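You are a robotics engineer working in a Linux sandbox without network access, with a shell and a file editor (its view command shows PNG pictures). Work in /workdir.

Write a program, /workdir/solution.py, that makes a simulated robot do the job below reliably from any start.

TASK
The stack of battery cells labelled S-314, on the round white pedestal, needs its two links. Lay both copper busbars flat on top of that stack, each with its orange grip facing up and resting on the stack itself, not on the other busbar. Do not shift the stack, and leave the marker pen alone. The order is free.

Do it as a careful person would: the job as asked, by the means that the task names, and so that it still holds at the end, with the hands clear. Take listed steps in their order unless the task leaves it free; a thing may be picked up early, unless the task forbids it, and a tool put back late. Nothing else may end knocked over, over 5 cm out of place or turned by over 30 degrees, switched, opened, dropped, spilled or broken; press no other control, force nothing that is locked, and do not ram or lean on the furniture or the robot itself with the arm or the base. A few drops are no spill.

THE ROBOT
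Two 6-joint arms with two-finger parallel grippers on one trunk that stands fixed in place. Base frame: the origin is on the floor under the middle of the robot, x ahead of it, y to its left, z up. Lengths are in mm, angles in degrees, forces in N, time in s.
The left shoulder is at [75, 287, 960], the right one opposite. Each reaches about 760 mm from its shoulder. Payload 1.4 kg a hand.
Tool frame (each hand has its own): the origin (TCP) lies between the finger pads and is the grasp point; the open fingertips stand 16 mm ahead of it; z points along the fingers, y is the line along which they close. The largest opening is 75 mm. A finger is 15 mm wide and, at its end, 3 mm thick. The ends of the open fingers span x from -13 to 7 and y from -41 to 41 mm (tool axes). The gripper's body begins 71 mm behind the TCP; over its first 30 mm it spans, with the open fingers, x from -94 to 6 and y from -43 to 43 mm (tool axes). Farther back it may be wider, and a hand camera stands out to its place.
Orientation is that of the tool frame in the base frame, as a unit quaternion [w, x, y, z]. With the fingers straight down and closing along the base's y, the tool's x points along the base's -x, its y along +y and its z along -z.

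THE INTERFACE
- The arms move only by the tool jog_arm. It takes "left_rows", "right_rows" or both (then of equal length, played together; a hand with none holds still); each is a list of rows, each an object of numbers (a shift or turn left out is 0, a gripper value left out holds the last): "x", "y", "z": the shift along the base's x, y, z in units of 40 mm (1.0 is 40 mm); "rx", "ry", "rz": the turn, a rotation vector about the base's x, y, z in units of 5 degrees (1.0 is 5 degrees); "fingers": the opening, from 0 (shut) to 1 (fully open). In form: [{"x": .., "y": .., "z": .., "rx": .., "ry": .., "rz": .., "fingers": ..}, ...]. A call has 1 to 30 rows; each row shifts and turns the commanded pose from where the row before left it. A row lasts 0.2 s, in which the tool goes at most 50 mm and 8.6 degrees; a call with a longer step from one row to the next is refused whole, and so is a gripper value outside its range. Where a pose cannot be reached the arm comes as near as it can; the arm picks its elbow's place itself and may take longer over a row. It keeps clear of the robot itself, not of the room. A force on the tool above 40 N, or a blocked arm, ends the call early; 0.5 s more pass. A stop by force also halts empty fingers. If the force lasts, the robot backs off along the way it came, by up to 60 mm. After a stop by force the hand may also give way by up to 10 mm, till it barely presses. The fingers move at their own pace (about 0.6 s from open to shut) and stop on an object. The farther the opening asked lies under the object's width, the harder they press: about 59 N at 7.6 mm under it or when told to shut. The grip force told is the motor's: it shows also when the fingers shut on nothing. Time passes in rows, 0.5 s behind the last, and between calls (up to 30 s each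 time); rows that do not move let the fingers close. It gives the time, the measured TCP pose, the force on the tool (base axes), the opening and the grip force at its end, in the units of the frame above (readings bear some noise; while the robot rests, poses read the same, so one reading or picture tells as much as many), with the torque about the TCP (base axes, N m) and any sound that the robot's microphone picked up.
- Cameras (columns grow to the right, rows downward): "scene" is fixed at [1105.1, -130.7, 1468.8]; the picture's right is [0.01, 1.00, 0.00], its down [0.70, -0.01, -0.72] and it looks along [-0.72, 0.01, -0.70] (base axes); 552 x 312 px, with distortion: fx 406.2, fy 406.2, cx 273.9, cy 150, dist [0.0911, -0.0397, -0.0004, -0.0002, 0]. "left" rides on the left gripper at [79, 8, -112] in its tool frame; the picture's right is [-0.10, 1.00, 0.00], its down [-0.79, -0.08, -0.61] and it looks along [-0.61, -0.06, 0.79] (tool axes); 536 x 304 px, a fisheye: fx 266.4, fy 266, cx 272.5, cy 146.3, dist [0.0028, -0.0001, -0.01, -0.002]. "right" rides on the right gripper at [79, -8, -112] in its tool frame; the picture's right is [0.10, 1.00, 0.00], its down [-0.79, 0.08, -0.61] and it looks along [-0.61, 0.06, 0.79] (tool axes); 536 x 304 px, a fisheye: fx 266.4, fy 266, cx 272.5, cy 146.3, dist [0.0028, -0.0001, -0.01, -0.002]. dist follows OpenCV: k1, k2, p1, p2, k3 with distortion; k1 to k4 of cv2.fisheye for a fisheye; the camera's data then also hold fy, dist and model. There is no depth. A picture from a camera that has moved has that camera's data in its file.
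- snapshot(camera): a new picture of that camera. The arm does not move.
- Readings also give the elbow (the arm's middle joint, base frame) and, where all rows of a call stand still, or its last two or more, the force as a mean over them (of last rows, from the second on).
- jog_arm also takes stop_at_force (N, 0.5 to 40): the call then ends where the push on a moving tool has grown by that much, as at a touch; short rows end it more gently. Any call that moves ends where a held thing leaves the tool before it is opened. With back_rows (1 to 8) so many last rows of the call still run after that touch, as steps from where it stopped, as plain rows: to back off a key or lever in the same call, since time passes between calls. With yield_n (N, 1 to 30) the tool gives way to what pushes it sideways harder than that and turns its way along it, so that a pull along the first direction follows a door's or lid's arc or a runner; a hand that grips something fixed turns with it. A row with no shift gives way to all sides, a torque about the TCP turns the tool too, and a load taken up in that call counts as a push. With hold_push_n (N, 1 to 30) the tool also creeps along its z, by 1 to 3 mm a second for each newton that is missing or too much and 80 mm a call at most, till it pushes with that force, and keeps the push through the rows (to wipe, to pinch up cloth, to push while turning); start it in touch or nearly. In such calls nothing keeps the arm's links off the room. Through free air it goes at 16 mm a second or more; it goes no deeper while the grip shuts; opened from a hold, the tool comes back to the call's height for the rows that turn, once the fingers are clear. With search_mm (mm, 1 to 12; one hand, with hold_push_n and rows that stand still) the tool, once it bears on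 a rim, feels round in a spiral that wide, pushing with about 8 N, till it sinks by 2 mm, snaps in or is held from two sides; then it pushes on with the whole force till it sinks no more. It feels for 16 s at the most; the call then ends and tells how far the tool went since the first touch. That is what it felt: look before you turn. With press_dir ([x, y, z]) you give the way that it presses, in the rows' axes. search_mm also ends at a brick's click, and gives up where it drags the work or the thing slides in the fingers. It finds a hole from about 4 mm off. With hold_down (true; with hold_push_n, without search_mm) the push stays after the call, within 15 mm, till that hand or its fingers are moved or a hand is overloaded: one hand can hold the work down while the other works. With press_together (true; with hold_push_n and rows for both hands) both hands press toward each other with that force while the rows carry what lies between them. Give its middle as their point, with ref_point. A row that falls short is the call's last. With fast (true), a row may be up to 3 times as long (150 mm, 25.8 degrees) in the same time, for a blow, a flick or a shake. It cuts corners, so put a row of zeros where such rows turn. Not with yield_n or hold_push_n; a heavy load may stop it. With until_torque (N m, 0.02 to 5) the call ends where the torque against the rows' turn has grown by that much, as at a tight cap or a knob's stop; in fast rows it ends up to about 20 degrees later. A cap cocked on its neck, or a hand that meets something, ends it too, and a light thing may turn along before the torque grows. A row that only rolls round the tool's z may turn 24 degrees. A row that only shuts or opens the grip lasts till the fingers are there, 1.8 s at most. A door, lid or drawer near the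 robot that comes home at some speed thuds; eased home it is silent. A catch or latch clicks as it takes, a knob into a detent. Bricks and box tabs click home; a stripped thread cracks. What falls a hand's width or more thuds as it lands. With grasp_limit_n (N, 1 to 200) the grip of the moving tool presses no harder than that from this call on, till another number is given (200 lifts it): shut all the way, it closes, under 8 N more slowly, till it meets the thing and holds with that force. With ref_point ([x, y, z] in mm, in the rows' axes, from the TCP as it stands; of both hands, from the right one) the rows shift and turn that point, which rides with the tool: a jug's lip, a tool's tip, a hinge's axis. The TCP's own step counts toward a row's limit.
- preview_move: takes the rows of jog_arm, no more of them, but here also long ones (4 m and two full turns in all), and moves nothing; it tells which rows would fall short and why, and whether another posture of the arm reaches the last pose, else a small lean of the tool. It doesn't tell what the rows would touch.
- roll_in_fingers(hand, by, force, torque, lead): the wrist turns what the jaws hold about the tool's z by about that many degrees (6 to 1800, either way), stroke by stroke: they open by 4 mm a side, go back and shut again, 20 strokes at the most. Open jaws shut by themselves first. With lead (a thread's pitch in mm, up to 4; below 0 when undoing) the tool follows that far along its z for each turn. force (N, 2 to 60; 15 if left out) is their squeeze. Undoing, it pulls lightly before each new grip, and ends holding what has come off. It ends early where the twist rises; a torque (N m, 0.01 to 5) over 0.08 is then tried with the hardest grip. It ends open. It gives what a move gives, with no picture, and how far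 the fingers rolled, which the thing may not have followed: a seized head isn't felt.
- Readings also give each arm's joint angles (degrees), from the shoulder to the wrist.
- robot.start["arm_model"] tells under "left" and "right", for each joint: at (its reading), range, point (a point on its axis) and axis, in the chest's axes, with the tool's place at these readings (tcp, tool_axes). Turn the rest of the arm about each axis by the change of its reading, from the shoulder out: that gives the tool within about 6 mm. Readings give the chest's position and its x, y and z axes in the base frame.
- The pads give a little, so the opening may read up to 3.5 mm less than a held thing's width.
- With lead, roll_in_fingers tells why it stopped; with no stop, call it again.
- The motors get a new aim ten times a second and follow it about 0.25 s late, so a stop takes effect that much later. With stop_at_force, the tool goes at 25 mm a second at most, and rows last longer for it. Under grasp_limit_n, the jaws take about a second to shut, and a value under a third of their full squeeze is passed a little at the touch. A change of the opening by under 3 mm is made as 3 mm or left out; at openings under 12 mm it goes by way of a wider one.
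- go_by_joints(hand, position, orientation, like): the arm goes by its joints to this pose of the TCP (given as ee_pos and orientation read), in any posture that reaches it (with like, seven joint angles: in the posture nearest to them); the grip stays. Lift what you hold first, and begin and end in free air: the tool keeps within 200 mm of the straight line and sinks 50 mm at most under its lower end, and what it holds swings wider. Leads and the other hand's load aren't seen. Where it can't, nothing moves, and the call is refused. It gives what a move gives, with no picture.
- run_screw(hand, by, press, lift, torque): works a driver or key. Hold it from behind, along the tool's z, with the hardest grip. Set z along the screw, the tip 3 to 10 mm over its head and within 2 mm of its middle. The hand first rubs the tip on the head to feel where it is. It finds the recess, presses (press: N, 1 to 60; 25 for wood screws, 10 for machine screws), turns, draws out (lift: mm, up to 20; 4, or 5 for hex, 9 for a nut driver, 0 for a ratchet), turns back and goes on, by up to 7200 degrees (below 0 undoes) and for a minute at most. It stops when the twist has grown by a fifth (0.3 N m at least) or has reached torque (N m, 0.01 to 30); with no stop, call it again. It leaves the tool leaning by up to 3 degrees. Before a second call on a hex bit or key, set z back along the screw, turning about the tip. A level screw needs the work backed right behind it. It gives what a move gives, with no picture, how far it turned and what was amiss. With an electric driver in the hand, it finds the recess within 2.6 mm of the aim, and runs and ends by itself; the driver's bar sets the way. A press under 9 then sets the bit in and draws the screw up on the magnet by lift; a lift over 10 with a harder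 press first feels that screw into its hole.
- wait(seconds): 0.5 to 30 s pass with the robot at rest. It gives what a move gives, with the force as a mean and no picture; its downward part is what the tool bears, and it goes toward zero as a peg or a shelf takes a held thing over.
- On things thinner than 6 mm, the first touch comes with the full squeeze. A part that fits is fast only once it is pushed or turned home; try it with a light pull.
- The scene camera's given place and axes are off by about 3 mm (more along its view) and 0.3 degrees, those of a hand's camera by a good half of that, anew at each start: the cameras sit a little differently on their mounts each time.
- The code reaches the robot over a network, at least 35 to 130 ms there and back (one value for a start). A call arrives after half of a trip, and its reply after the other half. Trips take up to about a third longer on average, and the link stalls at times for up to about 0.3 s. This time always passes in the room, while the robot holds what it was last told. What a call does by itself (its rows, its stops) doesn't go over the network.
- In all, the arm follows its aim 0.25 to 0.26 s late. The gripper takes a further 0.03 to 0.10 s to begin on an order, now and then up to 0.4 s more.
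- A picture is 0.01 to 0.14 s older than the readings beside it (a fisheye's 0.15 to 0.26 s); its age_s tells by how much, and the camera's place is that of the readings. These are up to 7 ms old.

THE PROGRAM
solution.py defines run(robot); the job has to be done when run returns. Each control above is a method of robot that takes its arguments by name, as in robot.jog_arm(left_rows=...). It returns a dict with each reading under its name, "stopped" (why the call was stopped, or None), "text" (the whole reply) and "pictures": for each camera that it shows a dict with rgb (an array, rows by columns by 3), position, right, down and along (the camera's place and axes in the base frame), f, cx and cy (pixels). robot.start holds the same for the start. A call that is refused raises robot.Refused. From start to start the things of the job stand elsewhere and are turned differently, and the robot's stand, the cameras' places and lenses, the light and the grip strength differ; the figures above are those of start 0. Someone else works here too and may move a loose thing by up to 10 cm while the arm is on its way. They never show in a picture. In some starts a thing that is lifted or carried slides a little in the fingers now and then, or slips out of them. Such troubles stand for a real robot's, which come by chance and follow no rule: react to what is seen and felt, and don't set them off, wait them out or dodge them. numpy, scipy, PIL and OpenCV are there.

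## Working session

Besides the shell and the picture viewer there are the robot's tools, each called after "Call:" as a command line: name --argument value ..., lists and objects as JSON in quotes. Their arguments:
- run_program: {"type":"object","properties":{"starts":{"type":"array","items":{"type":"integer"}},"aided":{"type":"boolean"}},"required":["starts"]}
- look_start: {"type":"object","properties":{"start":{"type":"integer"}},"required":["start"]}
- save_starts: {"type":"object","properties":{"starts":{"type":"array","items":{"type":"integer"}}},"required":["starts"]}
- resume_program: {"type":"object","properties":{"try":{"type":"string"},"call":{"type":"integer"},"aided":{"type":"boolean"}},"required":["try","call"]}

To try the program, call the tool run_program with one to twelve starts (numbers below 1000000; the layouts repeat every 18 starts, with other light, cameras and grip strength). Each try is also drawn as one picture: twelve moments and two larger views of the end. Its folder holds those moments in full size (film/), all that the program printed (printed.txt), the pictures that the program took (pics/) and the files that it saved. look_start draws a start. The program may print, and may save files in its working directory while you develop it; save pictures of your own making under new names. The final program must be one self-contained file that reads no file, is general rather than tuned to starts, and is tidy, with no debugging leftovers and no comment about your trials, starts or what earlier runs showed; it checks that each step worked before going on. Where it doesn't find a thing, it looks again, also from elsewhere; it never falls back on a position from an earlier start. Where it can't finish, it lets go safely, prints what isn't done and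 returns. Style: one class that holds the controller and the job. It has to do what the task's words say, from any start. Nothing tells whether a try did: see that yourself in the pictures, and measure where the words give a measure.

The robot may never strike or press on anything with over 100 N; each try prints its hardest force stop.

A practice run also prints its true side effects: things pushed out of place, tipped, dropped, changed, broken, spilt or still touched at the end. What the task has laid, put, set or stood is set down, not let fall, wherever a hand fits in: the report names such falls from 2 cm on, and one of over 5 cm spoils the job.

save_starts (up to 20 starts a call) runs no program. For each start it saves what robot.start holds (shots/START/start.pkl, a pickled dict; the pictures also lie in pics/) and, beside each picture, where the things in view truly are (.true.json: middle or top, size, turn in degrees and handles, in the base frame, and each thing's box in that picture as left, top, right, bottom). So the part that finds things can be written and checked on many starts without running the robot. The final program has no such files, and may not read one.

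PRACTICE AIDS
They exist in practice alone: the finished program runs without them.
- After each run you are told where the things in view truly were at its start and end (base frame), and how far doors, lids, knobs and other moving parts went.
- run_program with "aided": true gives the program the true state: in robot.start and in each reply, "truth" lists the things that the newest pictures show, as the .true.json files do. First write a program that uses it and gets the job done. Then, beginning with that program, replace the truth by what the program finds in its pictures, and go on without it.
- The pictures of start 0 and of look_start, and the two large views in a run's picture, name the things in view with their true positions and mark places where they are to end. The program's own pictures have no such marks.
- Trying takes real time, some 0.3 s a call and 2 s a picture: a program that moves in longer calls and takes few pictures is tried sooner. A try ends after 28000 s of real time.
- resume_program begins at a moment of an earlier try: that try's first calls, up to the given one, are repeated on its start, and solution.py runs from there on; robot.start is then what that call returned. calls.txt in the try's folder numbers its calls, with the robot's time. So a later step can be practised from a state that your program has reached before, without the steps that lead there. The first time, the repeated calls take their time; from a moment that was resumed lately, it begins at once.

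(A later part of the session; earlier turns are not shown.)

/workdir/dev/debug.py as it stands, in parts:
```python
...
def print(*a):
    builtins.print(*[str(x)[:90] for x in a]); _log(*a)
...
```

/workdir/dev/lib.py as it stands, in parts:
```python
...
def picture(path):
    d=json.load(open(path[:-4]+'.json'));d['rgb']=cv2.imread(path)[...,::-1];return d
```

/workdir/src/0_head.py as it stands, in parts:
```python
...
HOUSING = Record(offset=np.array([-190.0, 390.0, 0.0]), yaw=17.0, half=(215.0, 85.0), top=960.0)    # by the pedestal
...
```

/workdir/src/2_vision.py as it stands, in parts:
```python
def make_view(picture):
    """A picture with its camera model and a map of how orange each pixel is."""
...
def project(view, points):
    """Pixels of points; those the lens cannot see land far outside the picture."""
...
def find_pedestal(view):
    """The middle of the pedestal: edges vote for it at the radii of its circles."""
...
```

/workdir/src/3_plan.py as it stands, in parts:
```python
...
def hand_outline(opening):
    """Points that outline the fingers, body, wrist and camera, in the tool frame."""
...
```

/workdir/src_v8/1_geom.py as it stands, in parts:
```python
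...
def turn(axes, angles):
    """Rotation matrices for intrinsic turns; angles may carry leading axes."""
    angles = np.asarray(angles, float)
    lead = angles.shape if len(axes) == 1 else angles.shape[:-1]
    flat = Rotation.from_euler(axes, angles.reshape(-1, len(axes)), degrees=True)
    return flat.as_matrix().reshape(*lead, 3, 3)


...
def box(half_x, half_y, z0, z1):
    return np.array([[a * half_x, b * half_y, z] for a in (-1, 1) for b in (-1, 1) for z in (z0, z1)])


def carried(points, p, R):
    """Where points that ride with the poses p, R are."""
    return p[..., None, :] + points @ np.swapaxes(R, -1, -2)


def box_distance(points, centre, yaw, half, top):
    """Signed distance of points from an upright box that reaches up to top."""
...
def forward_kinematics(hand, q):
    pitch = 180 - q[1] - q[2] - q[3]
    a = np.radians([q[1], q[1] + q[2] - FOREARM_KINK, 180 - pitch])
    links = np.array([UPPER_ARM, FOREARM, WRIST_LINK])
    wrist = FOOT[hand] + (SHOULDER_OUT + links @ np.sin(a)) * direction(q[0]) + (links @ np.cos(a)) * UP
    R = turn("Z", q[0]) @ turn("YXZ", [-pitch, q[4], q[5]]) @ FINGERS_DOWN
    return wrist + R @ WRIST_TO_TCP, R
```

```bash
cd /workdir; sed -n 280,540p src/4_job.py; cat dev/debug.py
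```

```text
            self.corrected = changed(grasp.bar, roll=bar.roll, R=grasp.bar_R, yaw=bearing(grasp.bar_R[:, 0]))
            raise Setback("the busbar lies another way up than it seemed from afar")
        return bar

    def guided(self, grasp, bar, shift):
        """The arm's reading that has the hand shifted so from its planned pose, going by the busbar as seen."""
        p, twist = self.pose(grasp.hand)[0], bar.R @ grasp.bar_R.T
        return within_reach(grasp.hand, p + grasp.p - grasp.bar.p + shift - (p - bar.p) @ twist, twist @ grasp.R)

    def push(self, push):
        """Stroke a busbar with shut fingers; the next survey tells what came of it."""
        hand, (start, touch, end) = push.hand, push.stroke
        bar = self.come_near(push, FULL_OPENING)
        self.move(hand, [self.guided(push, bar, shift) for shift in (start + 35 * UP, start, touch)],
                  step=6.0, opening=0.0, in_free_air=False)
        p, R = self.pose(hand)
        self.move(hand, [(p + end - touch, R), (p + end - touch + 35 * UP, R)], step=6.0)

    def approach(self, grasp):
        """Guide the open fingers round the grip by the hand camera; gives the busbar as last seen.

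        A hand that has to lean too far for that goes by its first look, by its offset, and by touch.
        """
        hand, ahead, wanted = grasp.hand, direction(grasp.heading), grasp.p - grasp.bar.p
        bar = self.come_near(grasp, grasp_width(grasp.by_ends, grasp.roll) + FINGER_ROOM)
        blind = grasp.tilt > LOOKING_TILT
        if blind and self.offset[hand].measured:
            p, yaw = self.pose(hand)[0], bearing(grasp.bar_R[:, 0])
            height = self.guided(grasp, bar, np.zeros(3))[0][2] - grasp.p[2]
            bar.R, bar.yaw = turn("Z", yaw - bar.yaw) @ bar.R, yaw
            bar.p = p + bar.R @ grasp.bar_R.T @ (grasp.bar.p + np.r_[self.offset[hand].p[:2], height] - p)
        tolerance = (6.5, 8, 7.5) if grasp.by_ends else (9, 8, 9.5)
        allowance = -2 * ahead          # for how far the fingertips slide as they touch down
        for touching in (False, True) * 3:
            p, twist = self.pose(hand)[0], bar.R @ grasp.bar_R.T
            goal = self.guided(grasp, bar, allowance + (0 if touching else (22 + 10 * blind) * UP - 10 * ahead))
            if touching:
                self.touch_down(hand, *goal, start=7.0 if grasp.by_ends and not blind else 10.0, step=3.5, steps=1)
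            else:
                self.move(hand, [goal], step=10.0)
            shift = self.pose(hand)[0] - p
            bar.p = bar.p + shift - twist @ shift
            if not blind:
                bar = self.sight(grasp, bar, (10, 10, 10, 0, 0, 8) if touching else (10, 10, 10, 4, 4, 8))
            (p, R), twist = self.pose(hand), bar.R @ grasp.bar_R.T
            miss = (p + R @ FINGERTIP - bar.p) @ twist - wanted - grasp.R @ FINGERTIP
            if touching and np.all(np.abs(miss @ turn("Z", grasp.heading)) < tolerance):
                return bar
            if touching and miss[2] > BAR_HEIGHT:
                raise Setback("something is in the fingers' way")
            allowance -= 0.6 * touching * np.clip(miss @ ahead, -10, 10) * ahead
        raise Setback("the fingers did not get round the grip")

    def take(self, grasp):
        """Grasp a busbar and lift it."""
        hand = grasp.hand
        bar = self.approach(grasp)
        if bar.roll % 180:
            self.lift(hand, 8.0)        # leaves room for the lower finger to open, once the hand is rolled
        self.command(hand, [], opening=0.0)
        if abs(self.width(hand) - grasp_width(grasp.by_ends, bar.roll)) > 7:
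            raise Setback("the fingers did not close on the grip")
        self.world.failures.pop()
        self.before_fall = self.corrected = None
        p, R = self.pose(hand)
        twist = R.T @ turn("Z", bar.yaw) @ bar.R.T @ R      # the hand's true axes in those that are read
        self.hold = Record(hand=hand, by_ends=grasp.by_ends, roll=bar.roll, width=self.width(hand),
                           p=twist @ ((bar.p - p) @ R * (1, 0, 1)), R=twist @ R.T @ bar.R,
                           twist=twist, sag=bar.p[2] - grasp.bar.p[2], taken_at=(p, R), setbacks=0)
        if not self.offset[hand].measured:
            self.offset[hand].p = 0.7 * (bar.p - grasp.bar.p) * (1, 1, 0) + 5 * UP
        self.world.bars = [other for other in self.world.bars if other is not grasp.bar]
        self.lift(hand, HEADROOM)
        self.check_hold()

    def check_grip(self):
        if abs(self.width(self.hold.hand) - self.hold.width) > 8:
            raise Setback("the busbar has slipped")

    def check_hold(self):
        """Measure how the busbar sits in the fingers now."""
        self.check_grip()
        hold = self.hold
        view, (p, R) = self.look(hold.hand), self.pose(hold.hand)
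        R = R @ hold.twist.T
        bar = locate_bar(view, p + R @ hold.p, R @ hold.R, hold.roll, (8, 8, 8, 10, 10, 10), view.covered)
        if bar:
            hold.p, hold.R = (bar.p - p) @ R, R.T @ bar.R

    # Setting it down

    def release_pose(self, target, above=0.0, level=False):
        """The arm's reading that has the held busbar at or above its target."""
        hold, offset = self.hold, self.offset[self.hold.hand]
        place, yaw = target.p + (hold.sag + above) * UP, target.yaw
        if target.p[2] > PEDESTAL_Z:
            place, yaw = place + offset.p, yaw + offset.yaw
        return release_poses(hold, place, yaw, tilt_of(hold.R) if level else target.tilt)

    def hover(self, plan):
        """Carry the busbar, level where the arm allows, to above the place that plan gives; plan anew on changes."""
        hand = self.hold.hand
        for _ in range(3):
            target = plan()
            if not np.isfinite(target.cost):
                raise Setback("there is no place for the busbar within reach")
            p, R = self.release_pose(target, HEADROOM)
            level = drawn_back(hand, *self.release_pose(target, HEADROOM, level=True))
            direct = self.hold.roll or np.linalg.norm(p - self.pose(hand)[0]) < 80
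            self.travel(hand, p, R, by_way_of=None if direct else level)
            before = self.hold.R
            self.check_hold()
            if not self.moved_since_survey() and np.linalg.norm(rotation_vector(self.hold.R @ before.T)) < 10:
                return target
        raise Setback("things do not stay where they were seen")

    def set_down(self, p, R, start):
        """Lower the held busbar till it bears on something, at about the height expected."""
        hand = self.hold.hand
        self.touch_down(hand, p, R, start)
        if self.pose(hand)[0][2] > p[2] + start + 4:
            raise Setback("the busbar met something above its place")

    def let_go(self):
        """Open the fingers on the busbar that has been set down, and lift them off it or draw them from under it."""
        hand, roll, self.hold = self.hold.hand, self.hold.roll, None
        self.command(hand, [], opening=min(self.width(hand) + (FINGER_ROOM if roll else 18), FULL_OPENING))
        if roll % 180:
            p, R = self.pose(hand)
            self.move(hand, [(p - 30 * R[:, 2], R)], step=9.0, in_free_air=False)
        self.lift(hand, 30.0)

    def set_aside(self):
        """Set the busbar down grip up on the pedestal, where the laying hand can take it by its ends."""
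        hand = self.hold.hand
        spot = self.hover(lambda: plan_spot(self.world, self.hold, self.layer, self.pose(hand)[0]))
        self.set_down(*self.release_pose(spot), start=24.0 if self.hold.roll else 12.0)
        self.let_go()

    def put_back(self):
        """Set whatever the fingers hold down where it was taken, however it hangs in them."""
        hand, (p, R) = self.hold.hand, self.hold.taken_at
        self.lift(hand, 25.0)
        self.travel(hand, p + 60 * UP, R)
        self.touch_down(hand, p, R, start=48.0)
        self.let_go()

    def measure_held(self, slot):
        """Where the scene camera shows that the busbar, touching the stack, will come to lie; None if it is hidden."""
        view, (p, R), offset = self.look("scene"), self.pose(self.hold.hand), self.offset[self.hold.hand]
        bar = Record(p=p + R @ self.hold.p - offset.p, R=turn("Z", -offset.yaw) @ R @ self.hold.R)
        fingers, height = view.covered & (view.grey < 0.45 * view.level), slot.p[2]
        for _ in range(2):
            origin = np.r_[bar.p[:2], height - settling(bar.R)[2]]
            bar = locate_bar(view, origin, bar.R, 0, (14, 14, 0, 0, 0, 10), fingers, self.world.bars)
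            if bar is None or bar.seen < 0.68:
                return None
            place = bar.p + settling(bar.R)
            height = bearing_height(self.world.stack, place, bar.yaw)
        return Record(p=place, yaw=bar.yaw)

    @staticmethod
    def correct(offset, slot, bar):
        """Take a busbar's miss of its slot into the offset; gives how much it matters."""
        miss, turned = (bar.p - slot.p) * (1, 1, 0), wrap(bar.yaw - slot.yaw, 180)
        gain = 0.65 if offset.measured else 1.0
        offset.p, offset.yaw, offset.measured = offset.p - gain * miss, offset.yaw - gain * turned, True
        return np.hypot(miss @ direction(slot.yaw + 90), 0.7 * miss @ direction(slot.yaw)) + 0.5 * abs(turned)

    def lay(self):
        """Set the busbar on the stack, and let go once the scene camera shows it in its slot.

        Where the hand hides it, it goes by the arm's readings, and is checked once the hand is away.
        """
        hand, offset, slot = self.hold.hand, self.offset[self.hold.hand], None
        for allowed in (3.5, 4.0, 4.5, 5.5, 7.0, 9.0):
            if slot is None or inverse_kinematics(hand, *self.release_pose(slot))[1] > LONGEST_STRETCH + 1:
                slot = self.hover(lambda: plan_slot(self.world, self.hold, offset))
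            self.move(hand, [self.release_pose(slot, 25.0)], step=10.0)
            p, R = self.release_pose(slot)
            self.set_down(p, R, start=12.0)
            self.check_grip()
            offset.p[2] += self.pose(hand)[0][2] - p[2]
            bar = self.measure_held(slot)
            if bar is None:
                self.let_go()
                self.survey()
                bar = min(self.world.bars, key=lambda bar: np.linalg.norm(bar.p - slot.p), default=None)
                if bar and np.linalg.norm(bar.p - slot.p) < 30:
                    self.correct(offset, slot, bar)
                return
            if self.correct(offset, slot, bar) < allowed:
                self.let_go()
                return
            self.lift(hand, 25.0)
        raise Setback("the busbar did not come to its slot")

    # The job

    def recover(self, giving_up=False):
        """After a setback: put back a busbar that is held badly or keeps failing, and free the fingers."""
        hold = self.hold
        if hold is not None:
            self.command(hold.hand, [], opening=0.0)
            if self.width(hold.hand) > EMPTY_WIDTH:
                hold.setbacks += 1
                if giving_up or hold.setbacks > 1 or abs(self.width(hold.hand) - hold.width) > 8:
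                    self.put_back()
                return
            self.hold, self.before_fall = None, self.world.bars
        for hand in set(HANDS) - self.resting:
            if EMPTY_WIDTH < self.width(hand) < 55:
                self.command(hand, [], opening=self.width(hand) + 18)

    def step(self):
        """Do the next thing that is needed; gives True once both busbars are seen in place."""
        if self.hold is None:
            self.survey()
            if len(self.laid()) == 2:
                return True
            grasp = self.choose_grasp()
            if grasp.stroke is not None:
                self.push(grasp)
                return False
            self.take(grasp)
        if self.hold.hand == self.layer and self.hold.by_ends:
            self.lay()
        else:
            self.set_aside()
        return False

    def give_up(self, reason):
        """Leave everything safe, and tell what is not done."""
        try:
            self.recover(giving_up=True)
            self.rest()
        except (Setback, self.robot.Refused) as setback:
            print(f"The hands could not be put away: {setback}.")
        print(f"Not done: {2 - len(self.laid())} of the two busbars not seen lying on the stack ({reason}).")

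    def work(self):
        setbacks = []
        for _ in range(MOST_STEPS):
            try:
                if setbacks:
                    self.recover()
                if self.step():
                    print("Both busbars lie on the stack.")
                    return
                setbacks = []
            except (Setback, self.robot.Refused) as setback:
                print(f"Setback: {setback}.")
                setbacks.append(str(setback))
                if setbacks.count(setbacks[-1]) > 4:
                    break
        self.give_up(setbacks[-1] if setbacks else "it took too many tries")


def run(robot):
    BusbarJob(robot).work()


# ---- development wrapper ----
import functools
np.set_printoptions(precision=1, suppress=True, linewidth=200)
import builtins
def _log(*a):
    with open('log.txt','a') as f: builtins.print(*a,file=f)
def print(*a):
    builtins.print(*[str(x)[:90] for x in a]); _log(*a)
def _truth(job):
    T = job.state.get('truth') or []
    return ' '.join(f"[{t['centre'][0]:.0f} {t['centre'][1]:.0f} {t['centre'][2]:.0f} y{t['yaw']:.0f} t{t['tilt']}]" for t in T if 'bus' in t['name'])
def _wrap(name, show):
    f = getattr(BusbarJob, name)
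    @functools.wraps(f)
    def g(self, *a, **k):
        r = f(self, *a, **k)
        _log(f"{self.state['time']:.0f} {name}", show(self, r, *a), _truth(self))
        return r
    setattr(BusbarJob, name, g)
def _bar(b): return 'None' if b is None else f"{b.p} y{b.yaw:.0f} r{b.roll} m{b.misfit:.2f} s{b.seen:.2f}"
def _tilt(R): return np.degrees(np.arccos(-R[2, 2]))
def _sight(s, b, g, *a):
    p, R = s.pose(g.hand); tw = b.R @ g.bar_R.T
    miss = ((p + R @ FINGERTIP - b.p) @ tw - (g.p - g.bar.p) - g.R @ FINGERTIP) @ turn('Z', g.heading)
    return f"d{b.p - g.bar.p} E{rotation_vector(tw) @ turn('Z', g.heading)} miss{miss} r{b.roll} m{b.misfit:.2f} str{inverse_kinematics(g.hand, p, R)[1]:.0f}"
_wrap('survey', lambda s, r: f"stack {s.world.stack.p[:2]} y{s.world.stack.yaw:.0f} " + ' | '.join(_bar(b) + (f" mg{margin_on_stack(s.world.stack, carried(BAR_OUTLINE, b.p, b.R)).min():.0f}" + f" way{seating(s.world.stack, b.p[None], np.array([b.yaw]))[0].ravel()} laid={is_laid(s.world, b)}" if b.p[2] > 800 else '') for b in s.world.bars))
_wrap('choose_grasp', lambda s, g: f"{g.hand} ends={g.by_ends} cost {g.cost:.0f} head {g.heading:.0f} tilt {_tilt(g.R):.0f} layer {s.layer}")
_wrap('sight', _sight)
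_wrap('check_hold', lambda s, r: f"{s.hold.p} rot{rotation_vector(s.hold.R @ nominal_hold('left').R.T)} w{s.state[s.hold.hand + '_gripper_width']}")
_wrap('hover', lambda s, t, *a: f"{t.p} y{t.yaw:.0f} tilt {t.tilt:.0f} cost {t.cost:.0f} err {s.pose(s.hold.hand)[0] - s.release_pose(t)[0] - HEADROOM * UP}")
_wrap('touch_down', lambda s, r, h, p, R, *a: f"err {s.pose(h)[0] - p} str{inverse_kinematics(h, p, R)[1]:.0f}")
_cor = BusbarJob.correct
def _co(o, slot, b):
    r = _cor(o, slot, b)
    _log(f"   correct {r:.1f} {b.p[:2] - slot.p[:2]} off {o.p} {o.yaw:.1f} tilt {slot.tilt}")
    return r
BusbarJob.correct = staticmethod(_co)
_lb, _last = locate_bar, [None]
def locate_bar(*a, **k):
    _last[0] = _lb(*a, **k)
    return _last[0]
def _mh(s, r, slot):
    b, T = _last[0], s.state.get('truth') or []
    st = [t for t in T if 'stack' in t['name']]
    if b is None or not st: return 'None'
    mid = b.p + 7 * b.R[:, 2]
    t = min((t for t in T if 'bus' in t['name']), key=lambda t: np.linalg.norm(t['centre'] - mid))
    return f"{'HIDDEN' if r is None else 'ok'} seen {b.seen:.2f} m{b.misfit:.2f} err {(mid - s.world.stack.p - t['centre'] + st[0]['centre'])[:2]} {wrap(b.yaw - t['yaw'], 180):.0f}"
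_wrap('measure_held', _mh)
_wrap('push', lambda s, r, g: f'{g.stroke.ravel()}')
_cmd = BusbarJob.command
def _c(self, hand, aims, opening=None):
    import sys
    try: _cmd(self, hand, aims, opening)
    finally:
        if 'reach' in self.state['text'] or 'short' in self.state['text']: _log('TEXT', [l for l in self.state['text'].splitlines() if 'reach' in l or 'short' in l])
    qa = inverse_kinematics(hand, *self.aim[hand])[0]
    if np.linalg.norm(self.aim[hand][0] - self.pose(hand)[0]) > 35: _log('TEXT', str({k: v for k, v in self.state.items() if k not in ('text', 'pictures', 'truth') and not k.startswith(('left', 'right'))}) + self.state['text'][600:].replace('\n', ' / '))
    q = inverse_kinematics(hand, *self.pose(hand))[0]
    f, names = sys._getframe(1), []
    while f and len(names) < 5: names.append(f.f_code.co_name); f = f.f_back
    with open('cmd.txt', 'a') as o: builtins.print(f"{self.state['time']:.0f}", '/'.join(n for n in names if n != 'g'), hand, 'p', self.pose(hand)[0], 'lead', self.aim[hand][0] - self.pose(hand)[0], 'q', q, 'qa-q', (qa - q)[1:4], 'bias', self.bias[hand][1:4], 'F', self.state[hand + '_contact_force'], _truth(self), file=o)
BusbarJob.command = _c
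_wrap('let_go', lambda s, r: '')
_wrap('put_back', lambda s, r: '')
_wrap('aligned', lambda s, r, v: '')
```

```bash
cd /workdir; ls runs/053_start5007 runs/053_start5007/film; awk '{print}' runs/053_start5007/log.txt | head -90 | cut -c1-240
```

```text
runs/053_start5007:
calls.txt
cmd.txt
film
film.png
log.txt
pics
printed.txt
solution.py

runs/053_start5007/film:
00_0s.png
01_13s.png
02_24s.png
03_42s.png
04_59s.png
05_75s.png
06_88s.png
07_105s.png
08_130s.png
09_157s.png
10_182s.png
11_209s.png
6 survey stack [ 785.1 -178.6] y-176 [462.7  34.6 770. ] y48 r0 m0.08 s1.11 | [484.1 -65.1 770. ] y123 r0 m0.08 s1.04 [491 -65 777 y124 t0] [469 33 777 y-131 t0]
6 survey stack [ 785.1 -178.6] y-176 [462.7  34.6 770. ] y48 r0 m0.08 s1.11 | [484.1 -65.1 770. ] y124 r0 m0.08 s1.04 [491 -65 777 y124 t0] [469 33 777 y-131 t0]
6 choose_grasp right ends=True cost 0 head 394 tilt 45 layer right [491 -65 777 y124 t0] [469 33 777 y-131 t0]
staging something has been moved
18 survey stack [ 785.1 -178.6] y-176 [462.7  34.6 770. ] y48 r0 m0.08 s1.11 | [ 489.9 -126.9  770. ] y123 r0 m0.08 s1.02 [497 -126 777 y123 t0] [469 33 777 y-131 t0]
18 choose_grasp right ends=True cost 0 head 393 tilt 45 layer right [497 -126 777 y123 t0] [469 33 777 y-131 t0]
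24 sight d[ 4.5 -9.4  7.6] E[-3.   2.8  4.4] miss[-61.8   5.   34.8] r0 m0.06 str280 [497 -126 777 y123 t0] [469 33 777 y-131 t0]
26 sight d[  1.7 -12.4   5.9] E[-2.7  3.3  5.1] miss[-13.8   0.8  24.4] r0 m0.06 str334 [497 -126 777 y123 t0] [469 33 777 y-131 t0]
32 touch_down err [ 3.  -2.7  1.8] str342 [497 -126 777 y123 t0] [470 33 777 y-132 t0]
32 sight d[  2.1 -12.4   6.5] E[-2.7  3.3  4.7] miss[ 3.2 -0.7  2.2] r0 m0.06 str343 [497 -126 777 y123 t0] [470 33 777 y-132 t0]
35 check_hold [12.2 -0.7 16.7] rot[-2.1 -3.2  1.6] w42.9 [497 -126 777 y123 t0] [466 33 807 y-132 t1]
42 check_hold [12.2 -0.6 19.3] rot[-0.5 -1.4  2.4] w42.9 [497 -126 777 y123 t0] [555 117 811 y131 t84]
42 hover [552. 120. 770.] y132 tilt -46 cost 42 err [ 0.5 -0.2 -7. ] [497 -126 777 y123 t0] [555 117 811 y131 t84]
48 touch_down err [-3.3  1.4 15.3] str442 [497 -126 777 y123 t0] [551 118 798 y131 t84]
50 let_go  [497 -126 777 y123 t0] [547 124 782 y143 t90]
STAGED [497 -126 777 y123 t0] [547 124 782 y143 t90]
58 survey stack [ 785.1 -178.6] y-176 [ 489.8 -126.9  770. ] y123 r0 m0.08 s1.02 | [541.8 125.4 770. ] y143 r-90 m0.13 s1.23 [497 -126 777 y123 t0] [547 124 782 y143 t90]
58 choose_grasp right ends=True cost 0 head 393 tilt 45 layer right [497 -126 777 y123 t0] [547 124 782 y143 t90]
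64 sight d[11.8  8.8  1.1] E[0.8 3.6 0.7] miss[-67.2   0.9  39.7] r0 m0.04 str264 [497 -126 777 y123 t0] [547 124 782 y143 t90]
67 sight d[11.2  6.4  0. ] E[1.2 4.2 1. ] miss[-10.5   0.7  25.9] r0 m0.04 str327 [497 -126 777 y123 t0] [547 124 782 y143 t90]
72 touch_down err [5.1 0.9 2.7] str334 [498 -126 777 y123 t0] [547 124 782 y143 t90]
72 sight d[12.1  4.   0.7] E[1.2 4.2 0.4] miss[ 5.2 -0.4  3.2] r0 m0.06 str336 [498 -126 777 y123 t0] [547 124 782 y143 t90]
75 check_hold [13.7 -1.1 17. ] rot[ 0.3 -2.7 -0.7] w42.9 [496 -127 808 y123 t1] [547 124 782 y143 t90]
81 check_hold [13.5 -1.5 16.8] rot[ 0.7 -3.4 -0.6] w42.9 [773 -177 897 y92 t31] [547 124 782 y143 t90]
81 hover [ 775.1 -179.2  861. ] y-86 tilt 74 cost 6 err [-2.3 -2.4 -9.4] [773 -177 897 y92 t31] [547 124 782 y143 t90]
88 touch_down err [-0.1  0.5  3.9] str487 [775 -174 875 y93 t33] [547 124 782 y143 t90]
88 measure_held ok seen 0.87 m0.08 err [-0.  -2.1] -2 [775 -174 875 y93 t33] [547 124 782 y143 t90]
   correct 4.0 [-2.6  1.5] off [11.1  1.2  8.9] 2.5 tilt 74.0
96 touch_down err [-0.1  0.9 -0.7] str489 [777 -173 874 y96 t32] [547 124 782 y143 t90]
96 measure_held ok seen 0.88 m0.09 err [ 0.8 -0.9] -3 [777 -173 874 y96 t32] [547 124 782 y143 t90]
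   correct 2.9 [0.2 3.9] off [11.  -1.3  8.2] 2.8 tilt 74.0
98 let_go  [780 -173 868 y94 t0] [547 124 782 y143 t90]
105 survey stack [ 785.  -178.9] y-176 [ 776.  -173.2  863.5] y93 r0 m0.06 s1.12 mg9 way[ 22.8 -36.  -47.8] laid=True | [541.8 125.4 770. ] y143 r-90 m0.13 s1.23 [780 -173 868 y94 t0] [547 124 782 y143 t90]
105 choose_grasp left ends=False cost 17 head 323 tilt 32 layer right [780 -173 868 y94 t0] [547 124 782 y143 t90]
TEXT {'stopped': None, 'time': 111.1, 'chest position': [-0.4, -0.4, 959.9], 'chest axes': [[1.0, 0.0, 0.0005], [0.0, 1.0, 0.0004], [-0.0005, -0.0004, 1.0]]}.0, -300.0, 1213.9] / left joints allow a turn about the tool's z of: [100.0, -140.
Setback: the left hand did not get where it was sent.
TEXT {'stopped': None, 'time': 112.1, 'chest position': [-0.5, -0.4, 959.9], 'chest axes': [[1.0, 0.0, 0.0005], [0.0, 1.0, 0.0004], [-0.0005, -0.0004, 1.0]]}ht_joint angles: [-0.2, -15.8, 0.0, 105.8, 74.3, 89.8, -0.4] / right_elbow: [8.0, -
117 survey stack [ 785.  -178.9] y-176 [ 776.  -173.3  863.5] y93 r0 m0.06 s1.12 mg9 way[ 22.7 -35.9 -47.7] laid=True | [541.8 125.4 770. ] y143 r-90 m0.13 s1.23 [780 -173 868 y94 t0] [547 124 782 y143 t90]
117 choose_grasp left ends=False cost 37 head 323 tilt 32 layer right [780 -173 868 y94 t0] [547 124 782 y143 t90]
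123 sight d[ 9.8 -9.3  1.8] E[-3.2 -1.3  4.4] miss[-63.8   3.   38.7] r90 m0.05 str370 [780 -173 868 y94 t0] [547 124 782 y143 t90]
125 sight d[  5.3 -12.3   1.6] E[-3.7 -2.3  4.4] miss[-12.4   2.2  17.7] r90 m0.03 str407 [780 -173 868 y94 t0] [547 124 782 y143 t90]
130 touch_down err [2.2 0.6 6. ] str407 [780 -173 868 y94 t0] [547 124 782 y143 t90]
130 sight d[  4.6 -12.3   2.1] E[-3.8 -2.3  4. ] miss[-0.5  2.2  5.1] r90 m0.04 str409 [780 -173 868 y94 t0] [547 124 782 y143 t90]
134 check_hold [12.2 -0.3 22.4] rot[-61.2 -11.1 -66.5] w13.2 [780 -173 868 y94 t0] [544 124 814 y143 t88]
138 check_hold [14.5 -0.7 19.9] rot[-61.7  -9.8 -65.9] w13.2 [780 -173 868 y94 t0] [541 53 815 y145 t36]
138 hover [532.  40. 770.] y324 tilt 36 cost 17 err [-2.5  3.7 -5.7] [780 -173 868 y94 t0] [541 53 815 y145 t36]
147 touch_down err [ 2.2 -1.2  1. ] str467 [780 -173 868 y94 t0] [546 50 785 y145 t35]
151 let_go  [780 -173 868 y94 t0] [542 47 777 y152 t0]
157 survey stack [ 785.  -178.9] y-176 [ 776.  -173.3  863.5] y93 r0 m0.06 s1.12 mg9 way[ 22.8 -35.9 -47.8] laid=True | [536.4  47.7 770. ] y152 r0 m0.08 s1.12 [780 -173 868 y94 t0] [542 47 777 y152 t0]
157 choose_grasp right ends=True cost 2 head 422 tilt 45 layer right [780 -173 868 y94 t0] [542 47 777 y152 t0]
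164 sight d[6.4 8.3 4.6] E[0.7 1.8 0.7] miss[-60.7   2.4  37.3] r0 m0.07 str406 [780 -173 868 y94 t0] [542 47 777 y152 t0]
166 sight d[6.6 7.6 3.1] E[0.6 2.4 0.4] miss[-12.6  -1.3  24.3] r0 m0.06 str454 [780 -173 868 y94 t0] [542 47 777 y152 t0]
172 touch_down err [ 3.  -0.6  2.8] str461 [780 -173 868 y94 t0] [542 47 777 y151 t0]
172 sight d[6.6 4.2 4.4] E[0.6 2.4 0.3] miss[ 2.9 -1.7  2.2] r0 m0.11 str461 [780 -173 868 y94 t0] [542 47 777 y151 t0]
175 check_hold [12.2 -0.6 18.8] rot[ 0.8 -1.3  0.8] w42.9 [780 -173 868 y94 t0] [543 45 809 y151 t0]
182 check_hold [12.3 -1.  18.6] rot[ 0.3 -1.7  0.9] w42.9 [780 -173 868 y94 t0] [734 -186 910 y95 t22]
182 hover [ 732.6 -182.3  866. ] y-86 tilt 66 cost 5 err [-1.9 -2.8 -8.7] [780 -173 868 y94 t0] [734 -186 910 y95 t22]
191 touch_down err [ 1.9 -0.7 -5.3] str468 [780 -173 868 y94 t0] [738 -182 878 y95 t24]
191 measure_held ok seen 0.92 m0.07 err [ 1.1 -0.2] -1 [780 -173 868 y94 t0] [738 -182 878 y95 t24]
   correct 3.6 [ 3.3 -1.7] off [ 8.8 -0.2  2.9] 2.5 tilt 66.0
200 touch_down err [1.9 0.2 0. ] str465 [780 -173 868 y94 t0] [736 -180 878 y95 t24]
200 measure_held ok seen 0.91 m0.07 err [ 0.6 -0.3] -2 [780 -173 868 y94 t0] [736 -180 878 y95 t24]
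   correct 1.3 [0.8 0.2] off [ 8.3 -0.3  2.9] 3.1 tilt 66.0
202 let_go  [780 -173 868 y94 t0] [738 -180 873 y95 t0]
209 survey stack [ 784.9 -178.4] y-177 [ 775.7 -173.2  863.5] y93 r0 m0.05 s1.12 mg9 way[ 22.6 -35.5 -47.6] laid=True | [ 730.1 -183.5  863.5] y95 r0 m0.06 s1.08 mg6 way[-24.5  10.5 -20.5] laid=True [780 -173 868 y94 t0] [738 -180 873 y95 t
Both busbars lie on the stack.
```

```bash
cd /workdir; grep -nE "^(10[0-9]|11[0-9]|12[0-5]) " runs/053_start5007/cmd.txt | cut -c1-260; grep -nE " 1(0[5-9]|1[0-9]|2[0-3])\.[0-9]" runs/053_start5007/calls.txt | cut -c1-200; ls runs/053_start5007/pics | head -80 | tr '\n' ' '
```

```text
47:105 move/travel/rest/survey right p [ 275.8 -299.7 1031.2] lead [-2.8 -0.4 -0.5] q [  0.  -15.8 105.7  74.4   0.2   0.3] qa-q [-0.2  0.2  0.5] bias [-0.1 -0.2 -0.4] F [0.0, -0.4, -0.8] [780 -173 868 y94 t0] [547 124 782 y143 t90]
48:111 move/travel/come_near/approach/take left p [511.4 165.4 896.7] lead [-12.7 -10.  -71.3] q [-16.9  24.6  97.9  23.   -4.1 -19.4] qa-q [ 7.8  4.  -7. ] bias [ 0.1 -0.3 -0.2] F [-3.7, -3.2, 31.9] [780 -173 868 y94 t0] [547 124 782 y143 t90]
49:112 recover/work/run/<module>/_run_code left p [511.4 165.6 896.7] lead [-12.7 -10.2 -71.3] q [-16.8  24.6  97.9  23.   -4.3 -19.6] qa-q [ 7.9  3.9 -7. ] bias [ 0.6  0.3 -0.7] F [-3.5, -4.9, 31.5] [780 -173 868 y94 t0] [547 124 782 y143 t90]
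50:117 move/travel/rest/survey left p [ 275.6  300.2 1027.1] lead [-2.1  0.4 -1. ] q [ -0.1 -15.1 106.1  74.3   0.3   0.3] qa-q [-0.1  0.3  0.2] bias [ 0.6  0.3 -0.7] F [2.8, -1.3, 2.0] [780 -173 868 y94 t0] [547 124 782 y143 t90]
51:123 move/travel/come_near/approach/take left p [498.3 157.2 826.2] lead [-1.3 -1.3 -5.5] q [-15.7  32.1 102.3  15.7 -11.4 -18.7] qa-q [ 0.8 -0.1 -0.1] bias [ 0.6  0.1 -0.5] F [0.6, -0.1, 2.1] [780 -173 868 y94 t0] [547 124 782 y143 t90]
52:125 move/approach/take/step/work left p [536.2 125.3 805.9] lead [ 0.5 -2.2 -4.2] q [-17.5  42.7  89.8  16.3 -11.1 -11.6] qa-q [ 0.9 -0.7  0.2] bias [ 0.4 -0.2 -0.2] F [-5.4, 1.9, 1.7] [780 -173 868 y94 t0] [547 124 782 y143 t90]
69:69 105.1 s jog_arm
70:70 105.2 s snapshot
71:71 111.1 s jog_arm
72:72 112.1 s jog_arm
73:73 116.9 s jog_arm
74:74 117.0 s snapshot
75:75 122.7 s jog_arm
76:76 122.8 s snapshot
77:77 123.2 s snapshot
000_left.json 000_left.png 000_right.json 000_right.png 000_scene.json 000_scene.png 004_scene.json 004_scene.png 005_scene.json 005_scene.png 008_scene.json 008_scene.png 011_scene.json 011_scene.png 014_scene.json 014_scene.png 015_left.json 015_left.png 017_left.json 017_left.png 024_left.json 024_left.png 028_left.json 028_left.png 031_left.json 031_left.png 032_scene.json 032_scene.png 044_scene.json 044_scene.png 047_scene.json 047_scene.png 048_right.json 048_right.png 050_right.json 050_right.png 056_right.json 056_right.png 060_right.json 060_right.png 063_right.json 063_right.png 064_scene.json 064_scene.png 072_scene.json 072_scene.png 081_scene.json 081_scene.png 086_scene.json 086_scene.png 091_scene.json 091_scene.png 093_scene.json 093_scene.png 094_left.json 094_left.png 096_left.json 096_left.png 102_left.json 102_left.png 106_left.json 106_left.png 109_left.json 109_left.png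 110_scene.json 110_scene.png 126_scene.json 126_scene.png 128_scene.json 128_scene.png 129_right.json 129_right.png 131_right.json 131_right.png 136_right.json 136_right.png 140_right.json 140_right.png 142_right.json 142_right.png 
```

View /workdir/runs/053_start5007/film/07_105s.png

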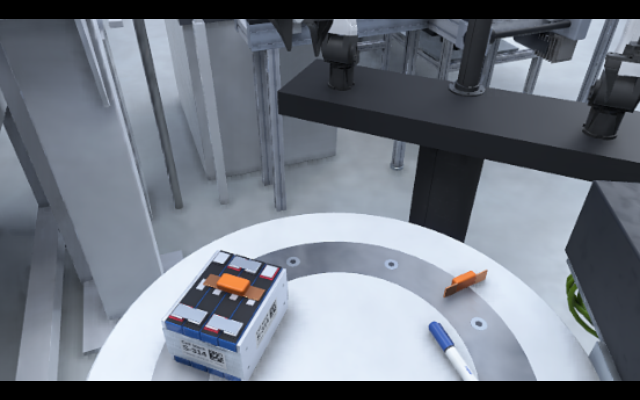

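```bash
cd /workdir; cat dev/lib.py | head -60; ls shots | head -30 | tr '\n' ' '; grep -n "HOUSING" -r dev/*.py | head
```

```text
import sys,pickle,json,time,os
for n in ('0_head','1_geom','2_vision','3_plan','4_job'):
    if os.path.exists(f'/workdir/src/{n}.py'): exec(compile(open(f'/workdir/src/{n}.py').read(),n,'exec'))
np.set_printoptions(precision=1,suppress=True,linewidth=200)
def start(s): return pickle.load(open(f'/workdir/shots/{s}/start.pkl','rb'))
def truth(s): return json.load(open(f'/workdir/shots/{s}/pics/000_scene.true.json'))['things']
def picture(path):
    d=json.load(open(path[:-4]+'.json'));d['rgb']=cv2.imread(path)[...,::-1];return d
0 1 10 100 101 102 103 104 105 106 107 108 109 11 110 111 112 113 114 115 12 13 14 15 16 17 18 19 2 20 
```

```bash
cd /workdir; cat src/2_vision.py | sed -n 1,215p
```

```text
def make_view(picture):
    """A picture with its camera model and a map of how orange each pixel is."""
    u, _, vt = np.linalg.svd(np.array([picture["right"], picture["down"], picture["along"]], float))
    rgb = np.ascontiguousarray(picture["rgb"])[..., :3]
    light = rgb.astype(np.float32)
    grey = light.mean(2)
    neutral = light[(grey > np.median(grey)) & (light.max(2) < 250)]
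    if len(neutral) > 100:
        light /= np.median(neutral / neutral.mean(1, keepdims=True), 0)
    level = np.percentile(grey, 85)
    r, g, b = np.log(light + 0.06 * level).transpose(2, 0, 1)
    fx, fy = picture["f"], picture.get("fy", picture["f"])
    return Record(
        rgb=rgb, grey=grey, level=level, covered=np.zeros(grey.shape, bool),
        orange=np.minimum(r - b, 3 * np.minimum(r - g, g - b)), blue=b - r,
        position=np.array(picture["position"], float), axes=u @ vt,
        K=np.array([[fx, 0, picture["cx"]], [0, fy, picture["cy"]], [0, 0, 1.0]]),
        dist=np.array(picture.get("dist", np.zeros(5)), float), fisheye=picture.get("model") == "fisheye")


def project(view, points):
    """Pixels of points; those the lens cannot see land far outside the picture."""
    x, y, z = np.moveaxis((points - view.position) @ view.axes.T, -1, 0)
    k, radius = view.dist, np.hypot(x, y) + 1e-9
    angle = np.arctan2(radius, z)
    if view.fisheye:
        s = angle ** 2
        gain = angle * (1 + s * (k[0] + s * (k[1] + s * (k[2] + s * k[3])))) / radius
        u, v = x * gain, y * gain
    else:
        x, y = x / np.maximum(z, 1e-6), y / np.maximum(z, 1e-6)
        s = x * x + y * y
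        gain = 1 + s * (k[0] + s * (k[1] + s * k[4]))
        u = x * gain + 2 * k[2] * x * y + k[3] * (s + 2 * x * x)
        v = y * gain + 2 * k[3] * x * y + k[2] * (s + 2 * y * y)
    pixels = np.stack([u * view.K[0, 0] + view.K[0, 2], v * view.K[1, 1] + view.K[1, 2]], -1)
    return np.where((angle < (1.35 if view.fisheye else 0.85))[..., None], pixels, -1e4)


def in_picture(view, pixels, border=0.0):
    height, width = view.grey.shape
    return np.all((pixels >= border) & (pixels <= np.array([width, height]) - 1 - border), -1)


def rays(view, pixels):
    undistort = cv2.fisheye.undistortPoints if view.fisheye else cv2.undistortPoints
    flat = undistort(np.asarray(pixels, float).reshape(-1, 1, 2), view.K, view.dist).reshape(-1, 2)
    d = np.c_[flat, np.ones(len(flat))] @ view.axes
    return d / np.linalg.norm(d, axis=1, keepdims=True)


def on_plane(view, pixels, z):
    """Where the rays of these pixels meet the level plane z."""
    d = rays(view, pixels)
    return view.position + d * ((z - view.position[2]) / np.minimum(d[:, 2], -1e-3))[:, None]


def turn_view(view, seen, known):
    """Turn a view's axes so that what it shows at the points seen comes to lie at those known."""
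    seen, known = ((p - view.position) / np.linalg.norm(p - view.position, axis=1)[:, None] for p in (seen, known))
    view.axes = view.axes @ Rotation.align_vectors(known, seen)[0].as_matrix().T


def sample(view, image, points):
    """The image's values at a 2-D array of points, and which of them are in view."""
    pixels = project(view, points).astype(np.float32)
    values = cv2.remap(image.astype(np.float32), pixels, None, cv2.INTER_LINEAR, borderMode=cv2.BORDER_REPLICATE)
    return values, in_picture(view, pixels)


def is_hidden(view, point):
    covered, in_view = sample(view, view.covered, point[None, None])
    return covered.item() > 0 or not in_view.item()


def level_grid(centre, half, cell, z):
    steps = np.arange(-half, half + cell / 2, cell)
    x, y = np.meshgrid(centre[0] + steps, centre[1] + steps)
    return np.stack([x, y, np.full_like(x, z)], -1)


def outline_mask(view, points):
    """The pixels that the convex hull of these points covers."""
    mask = np.zeros(view.grey.shape, np.uint8)
    pixels = project(view, points)
    pixels = pixels[pixels[:, 0] > -1e3]
    if len(pixels) > 2:
        cv2.fillConvexPoly(mask, cv2.convexHull(np.round(pixels).astype(np.int32)), 1)
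    return mask > 0


def grow(mask, pixels):
    return cv2.dilate(mask.astype(np.uint8), np.ones((2 * pixels + 1,) * 2)) > 0


def minimise(residuals, x, steps, rounds):
    """Damped Gauss-Newton with finite differences; gives the solution and its cost."""
    r, damping = residuals(x), 1e-3
    for _ in range(rounds):
        J = np.stack([residuals(x + d) - r for d in np.diag(steps)], 1)
        H, g = J.T @ J, J.T @ r
        for _ in range(5):
            move = -np.linalg.solve(H + np.diag(damping * np.diag(H) + 1e-9), g)
            trial = residuals(x + move * steps)
            if trial @ trial < r @ r:
                x, r, damping = x + move * steps, trial, damping / 5
                break
            damping *= 8
        else:
            break
        if np.abs(move).max() < 0.2:
            break
    return x, float(r @ r)


def find_pedestal(view):
    """The middle of the pedestal: edges vote for it at the radii of its circles."""
    cell = 4.0
    grid = level_grid((700.0, 0.0), 700.0, cell, PEDESTAL_Z)
    image, seen = sample(view, np.log(view.grey + 10), grid)
    image = cv2.GaussianBlur(image, (0, 0), 1.2)
    gx, gy = cv2.Sobel(image, cv2.CV_32F, 1, 0), cv2.Sobel(image, cv2.CV_32F, 0, 1)
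    strength = np.hypot(gx, gy) * cv2.erode(seen.astype(np.uint8), np.ones((7, 7)))
    rows, cols = np.nonzero(strength > 0.12)
    normal = np.c_[gx[rows, cols], gy[rows, cols]] / strength[rows, cols, None]
    score = np.ones_like(image)
    for radius, signs in zip(PEDESTAL_RINGS, ((1,), (-1,), (1, -1))):
        votes = np.zeros_like(image)
        for sign in signs:
            at = np.round(np.c_[cols, rows] + sign * normal * radius / cell).astype(int)
            at = at[np.all((at >= 0) & (at < len(image)), 1)]
            np.add.at(votes, (at[:, 1], at[:, 0]), 1)
        score *= cv2.GaussianBlur(votes, (0, 0), 2.0) + 0.2
    best = np.unravel_index(np.argmax(score), score.shape)
    return grid[best] if score[best] > 5 else None


def stack_pattern(u, v, soft):
    """Brightness (0 to 1) of the stack's top: terminals, links and vents on black."""
    def patch(cu, cv, half_u, half_v):
        return 0.5 - 0.5 * np.tanh(np.maximum(np.abs(u - cu) - half_u, np.abs(v - cv) - half_v) / soft)
    patches = [(0, cv, 10.5, 6) for cv in (-40.5, -13.5, 13.5, 40.5)]
    patches += [(-55.5, -27, 11, 23), (-55.5, 27, 11, 23)]
    patches += [(55.5, -40.5, 11, 9.5), (55.5, 0, 11, 23), (55.5, 40.5, 11, 9.5)]
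    return np.max([patch(*p) for p in patches], 0)


def stack_image(view):
    """Brightness for matching the stack's top, and the pixels that nothing covers.

    A hand camera tells its fingers by their darkness alone, which the stack's top shares.
    """
    uncovered = ~grow(view.orange > 0.3, 1) & (~view.covered | view.fisheye)
    return np.minimum(view.rgb.min(2), 0.8 * view.level).astype(np.float32), uncovered


def fit_stack(view, p, yaw):
    """Refine the stack's place and turn; the result's score is a correlation."""
    image, uncovered = stack_image(view)
    u, v = np.meshgrid(np.arange(-70, 70.1, 2.0), np.arange(-50, 50.1, 2.0))
    flat = np.stack([u, v, 0 * u], -1)
    origin = np.array([p[0], p[1], STACK_Z])

    def points(x):
        return origin + [x[0], x[1], 0] + flat @ turn("Z", yaw + x[2]).T

    def normalised(a):
        a = a - a.mean()
        return a / (np.linalg.norm(a) + 1e-9)

    x, cost = np.zeros(3), 2.0
    for blur, soft in ((1.5, 4.0), (0.6, 2.0)):
        free, seen = sample(view, uncovered, points(x))
        use = seen & (free > 0.5)
        if use.mean() < 0.3:
            return None
        smooth, wanted = cv2.GaussianBlur(image, (0, 0), blur), normalised(stack_pattern(u, v, soft)[use])
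        x, cost = minimise(lambda x: normalised(sample(view, smooth, points(x))[0][use]) - wanted,
                           x, np.full(3, 0.4), 12)
    return Record(p=np.array([p[0] + x[0], p[1] + x[1], STACK_Z]), yaw=wrap(yaw + x[2]), score=1 - cost / 2)


def find_stack(view, centre, radius):
    """Search a level picture of the top's height for the stack's pattern."""
    cell, half = 4.0, 22
    grid = level_grid(centre, radius + half * cell, cell, STACK_Z)
    image, uncovered = stack_image(view)
    image, seen = sample(view, cv2.GaussianBlur(image, (0, 0), 0.8), grid)
    seen = (seen & (sample(view, uncovered, grid)[0] > 0.5)).astype(np.float32)
    image = image / view.level * seen
    inner = grid[half:-half, half:-half]
    allowed = np.linalg.norm(inner[..., :2] - centre[:2], axis=-1) <= radius
    offsets = level_grid((0.0, 0.0), half * cell, cell, 0.0)
    found = []
    for yaw in range(0, 360, 6):
        u, v, _ = np.moveaxis(offsets @ turn("Z", yaw), -1, 0)
        inside = ((np.abs(u) < 72) & (np.abs(v) < 52)).astype(np.float32)
        pattern = stack_pattern(u, v, 3.5).astype(np.float32) * inside
        n, a, aa = (cv2.matchTemplate(part, inside, cv2.TM_CCORR) for part in (seen, image, image ** 2))
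        b, bb = (cv2.matchTemplate(seen, part, cv2.TM_CCORR) for part in (pattern, pattern ** 2))
        ab = cv2.matchTemplate(image, pattern, cv2.TM_CCORR)
        n = np.maximum(n, 1)
        score = (ab - a * b / n) / np.sqrt(np.maximum((aa - a * a / n) * (bb - b * b / n), 0) + 1)
        score *= allowed * np.clip(n / inside.sum() / 0.6, 0, 1)
        best = np.unravel_index(np.argmax(score), score.shape)
        found.append((score[best], yaw, inner[best]))
    fits = [fit_stack(view, p, yaw) for _, yaw, p in sorted(found, key=lambda f: -f[0])[:5]]
    return max((f for f in fits if f is not None and f.score > 0.7), key=lambda f: f.score, default=None)


def stack_mask(view, stack):
    return outline_mask(view, stack.p + box(*STACK_HALF, PEDESTAL_Z - STACK_Z, 3) @ turn("Z", stack.yaw).T)
```

```bash
cd /workdir; cat > dev/t17.py <<'E'
exec(open('dev/lib.py').read())
v=make_view(picture('runs/053_start5007/pics/000_scene.png'))
ped=find_pedestal(v); print(ped)
H=Record(p=ped+HOUSING.offset,**vars(HOUSING))
corners=H.p*(1,1,0)+box(*H.half,700,H.top)@turn('Z',H.yaw).T
print(corners)
for q in ([-16.9,24.6,97.9,23,-4.1,-19.4],[-15.7,32.1,102.3,15.7,-11.4,-18.7]):
    p,R=forward_kinematics('left',np.array(q)); pts=carried(hand_outline(42),p,R)
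    d=box_distance(pts,H.p,H.yaw,H.half,H.top); i=np.argsort(d)[:4]; print(p,d[i],pts[i],hand_outline(42)[i])
img=cv2.resize(v.rgb[...,::-1].copy(),None,fx=2.5,fy=2.5,interpolation=cv2.INTER_CUBIC)
img=np.clip(img.astype(float)**0.7*5.3,0,255).astype(np.uint8)
img=cv2.copyMakeBorder(img,0,0,0,300,cv2.BORDER_CONSTANT)
px=project(v,corners)*2.5
for a in range(8):
  for b in range(a):
    if bin(a^b).count('1')==1 and min(px[a,0],px[b,0])>-1e3: cv2.line(img,tuple(px[a].astype(int)),tuple(px[b].astype(int)),(0,0,255),1)
cv2.imwrite('m0.png',img)
E
python3 dev/t17.py
```

```text
[772.   0. 770.]
[[401.2 245.9 700. ]
 [401.2 245.9 960. ]
 [351.5 408.4 700. ]
 [351.5 408.4 960. ]
 [812.5 371.6 700. ]
 [812.5 371.6 960. ]
 [762.8 534.1 700. ]
 [762.8 534.1 960. ]]
[511.5 165.6 896.9] [-5.7 -5.1  7.9 12.1] [[414.3 255.8 931.7]
 [401.8 261.4 951.4]
 [401.7 238.  928.7]
 [389.3 243.5 948.5]] [[  91.   22. -100.]
 [  91.   22. -124.]
 [  91.    0. -100.]
 [  91.    0. -124.]]
[498.4 157.  826.4] [-5.3 -2.1 11.3 12.7] [[408.7 253.7 863.4]
 [398.6 261.4 883.8]
 [395.3 236.2 863.4]
 [426.3 240.3 905.4]] [[  91.   22. -100.]
 [  91.   22. -124.]
 [  91.    0. -100.]
 [  50.   22. -124.]]
```

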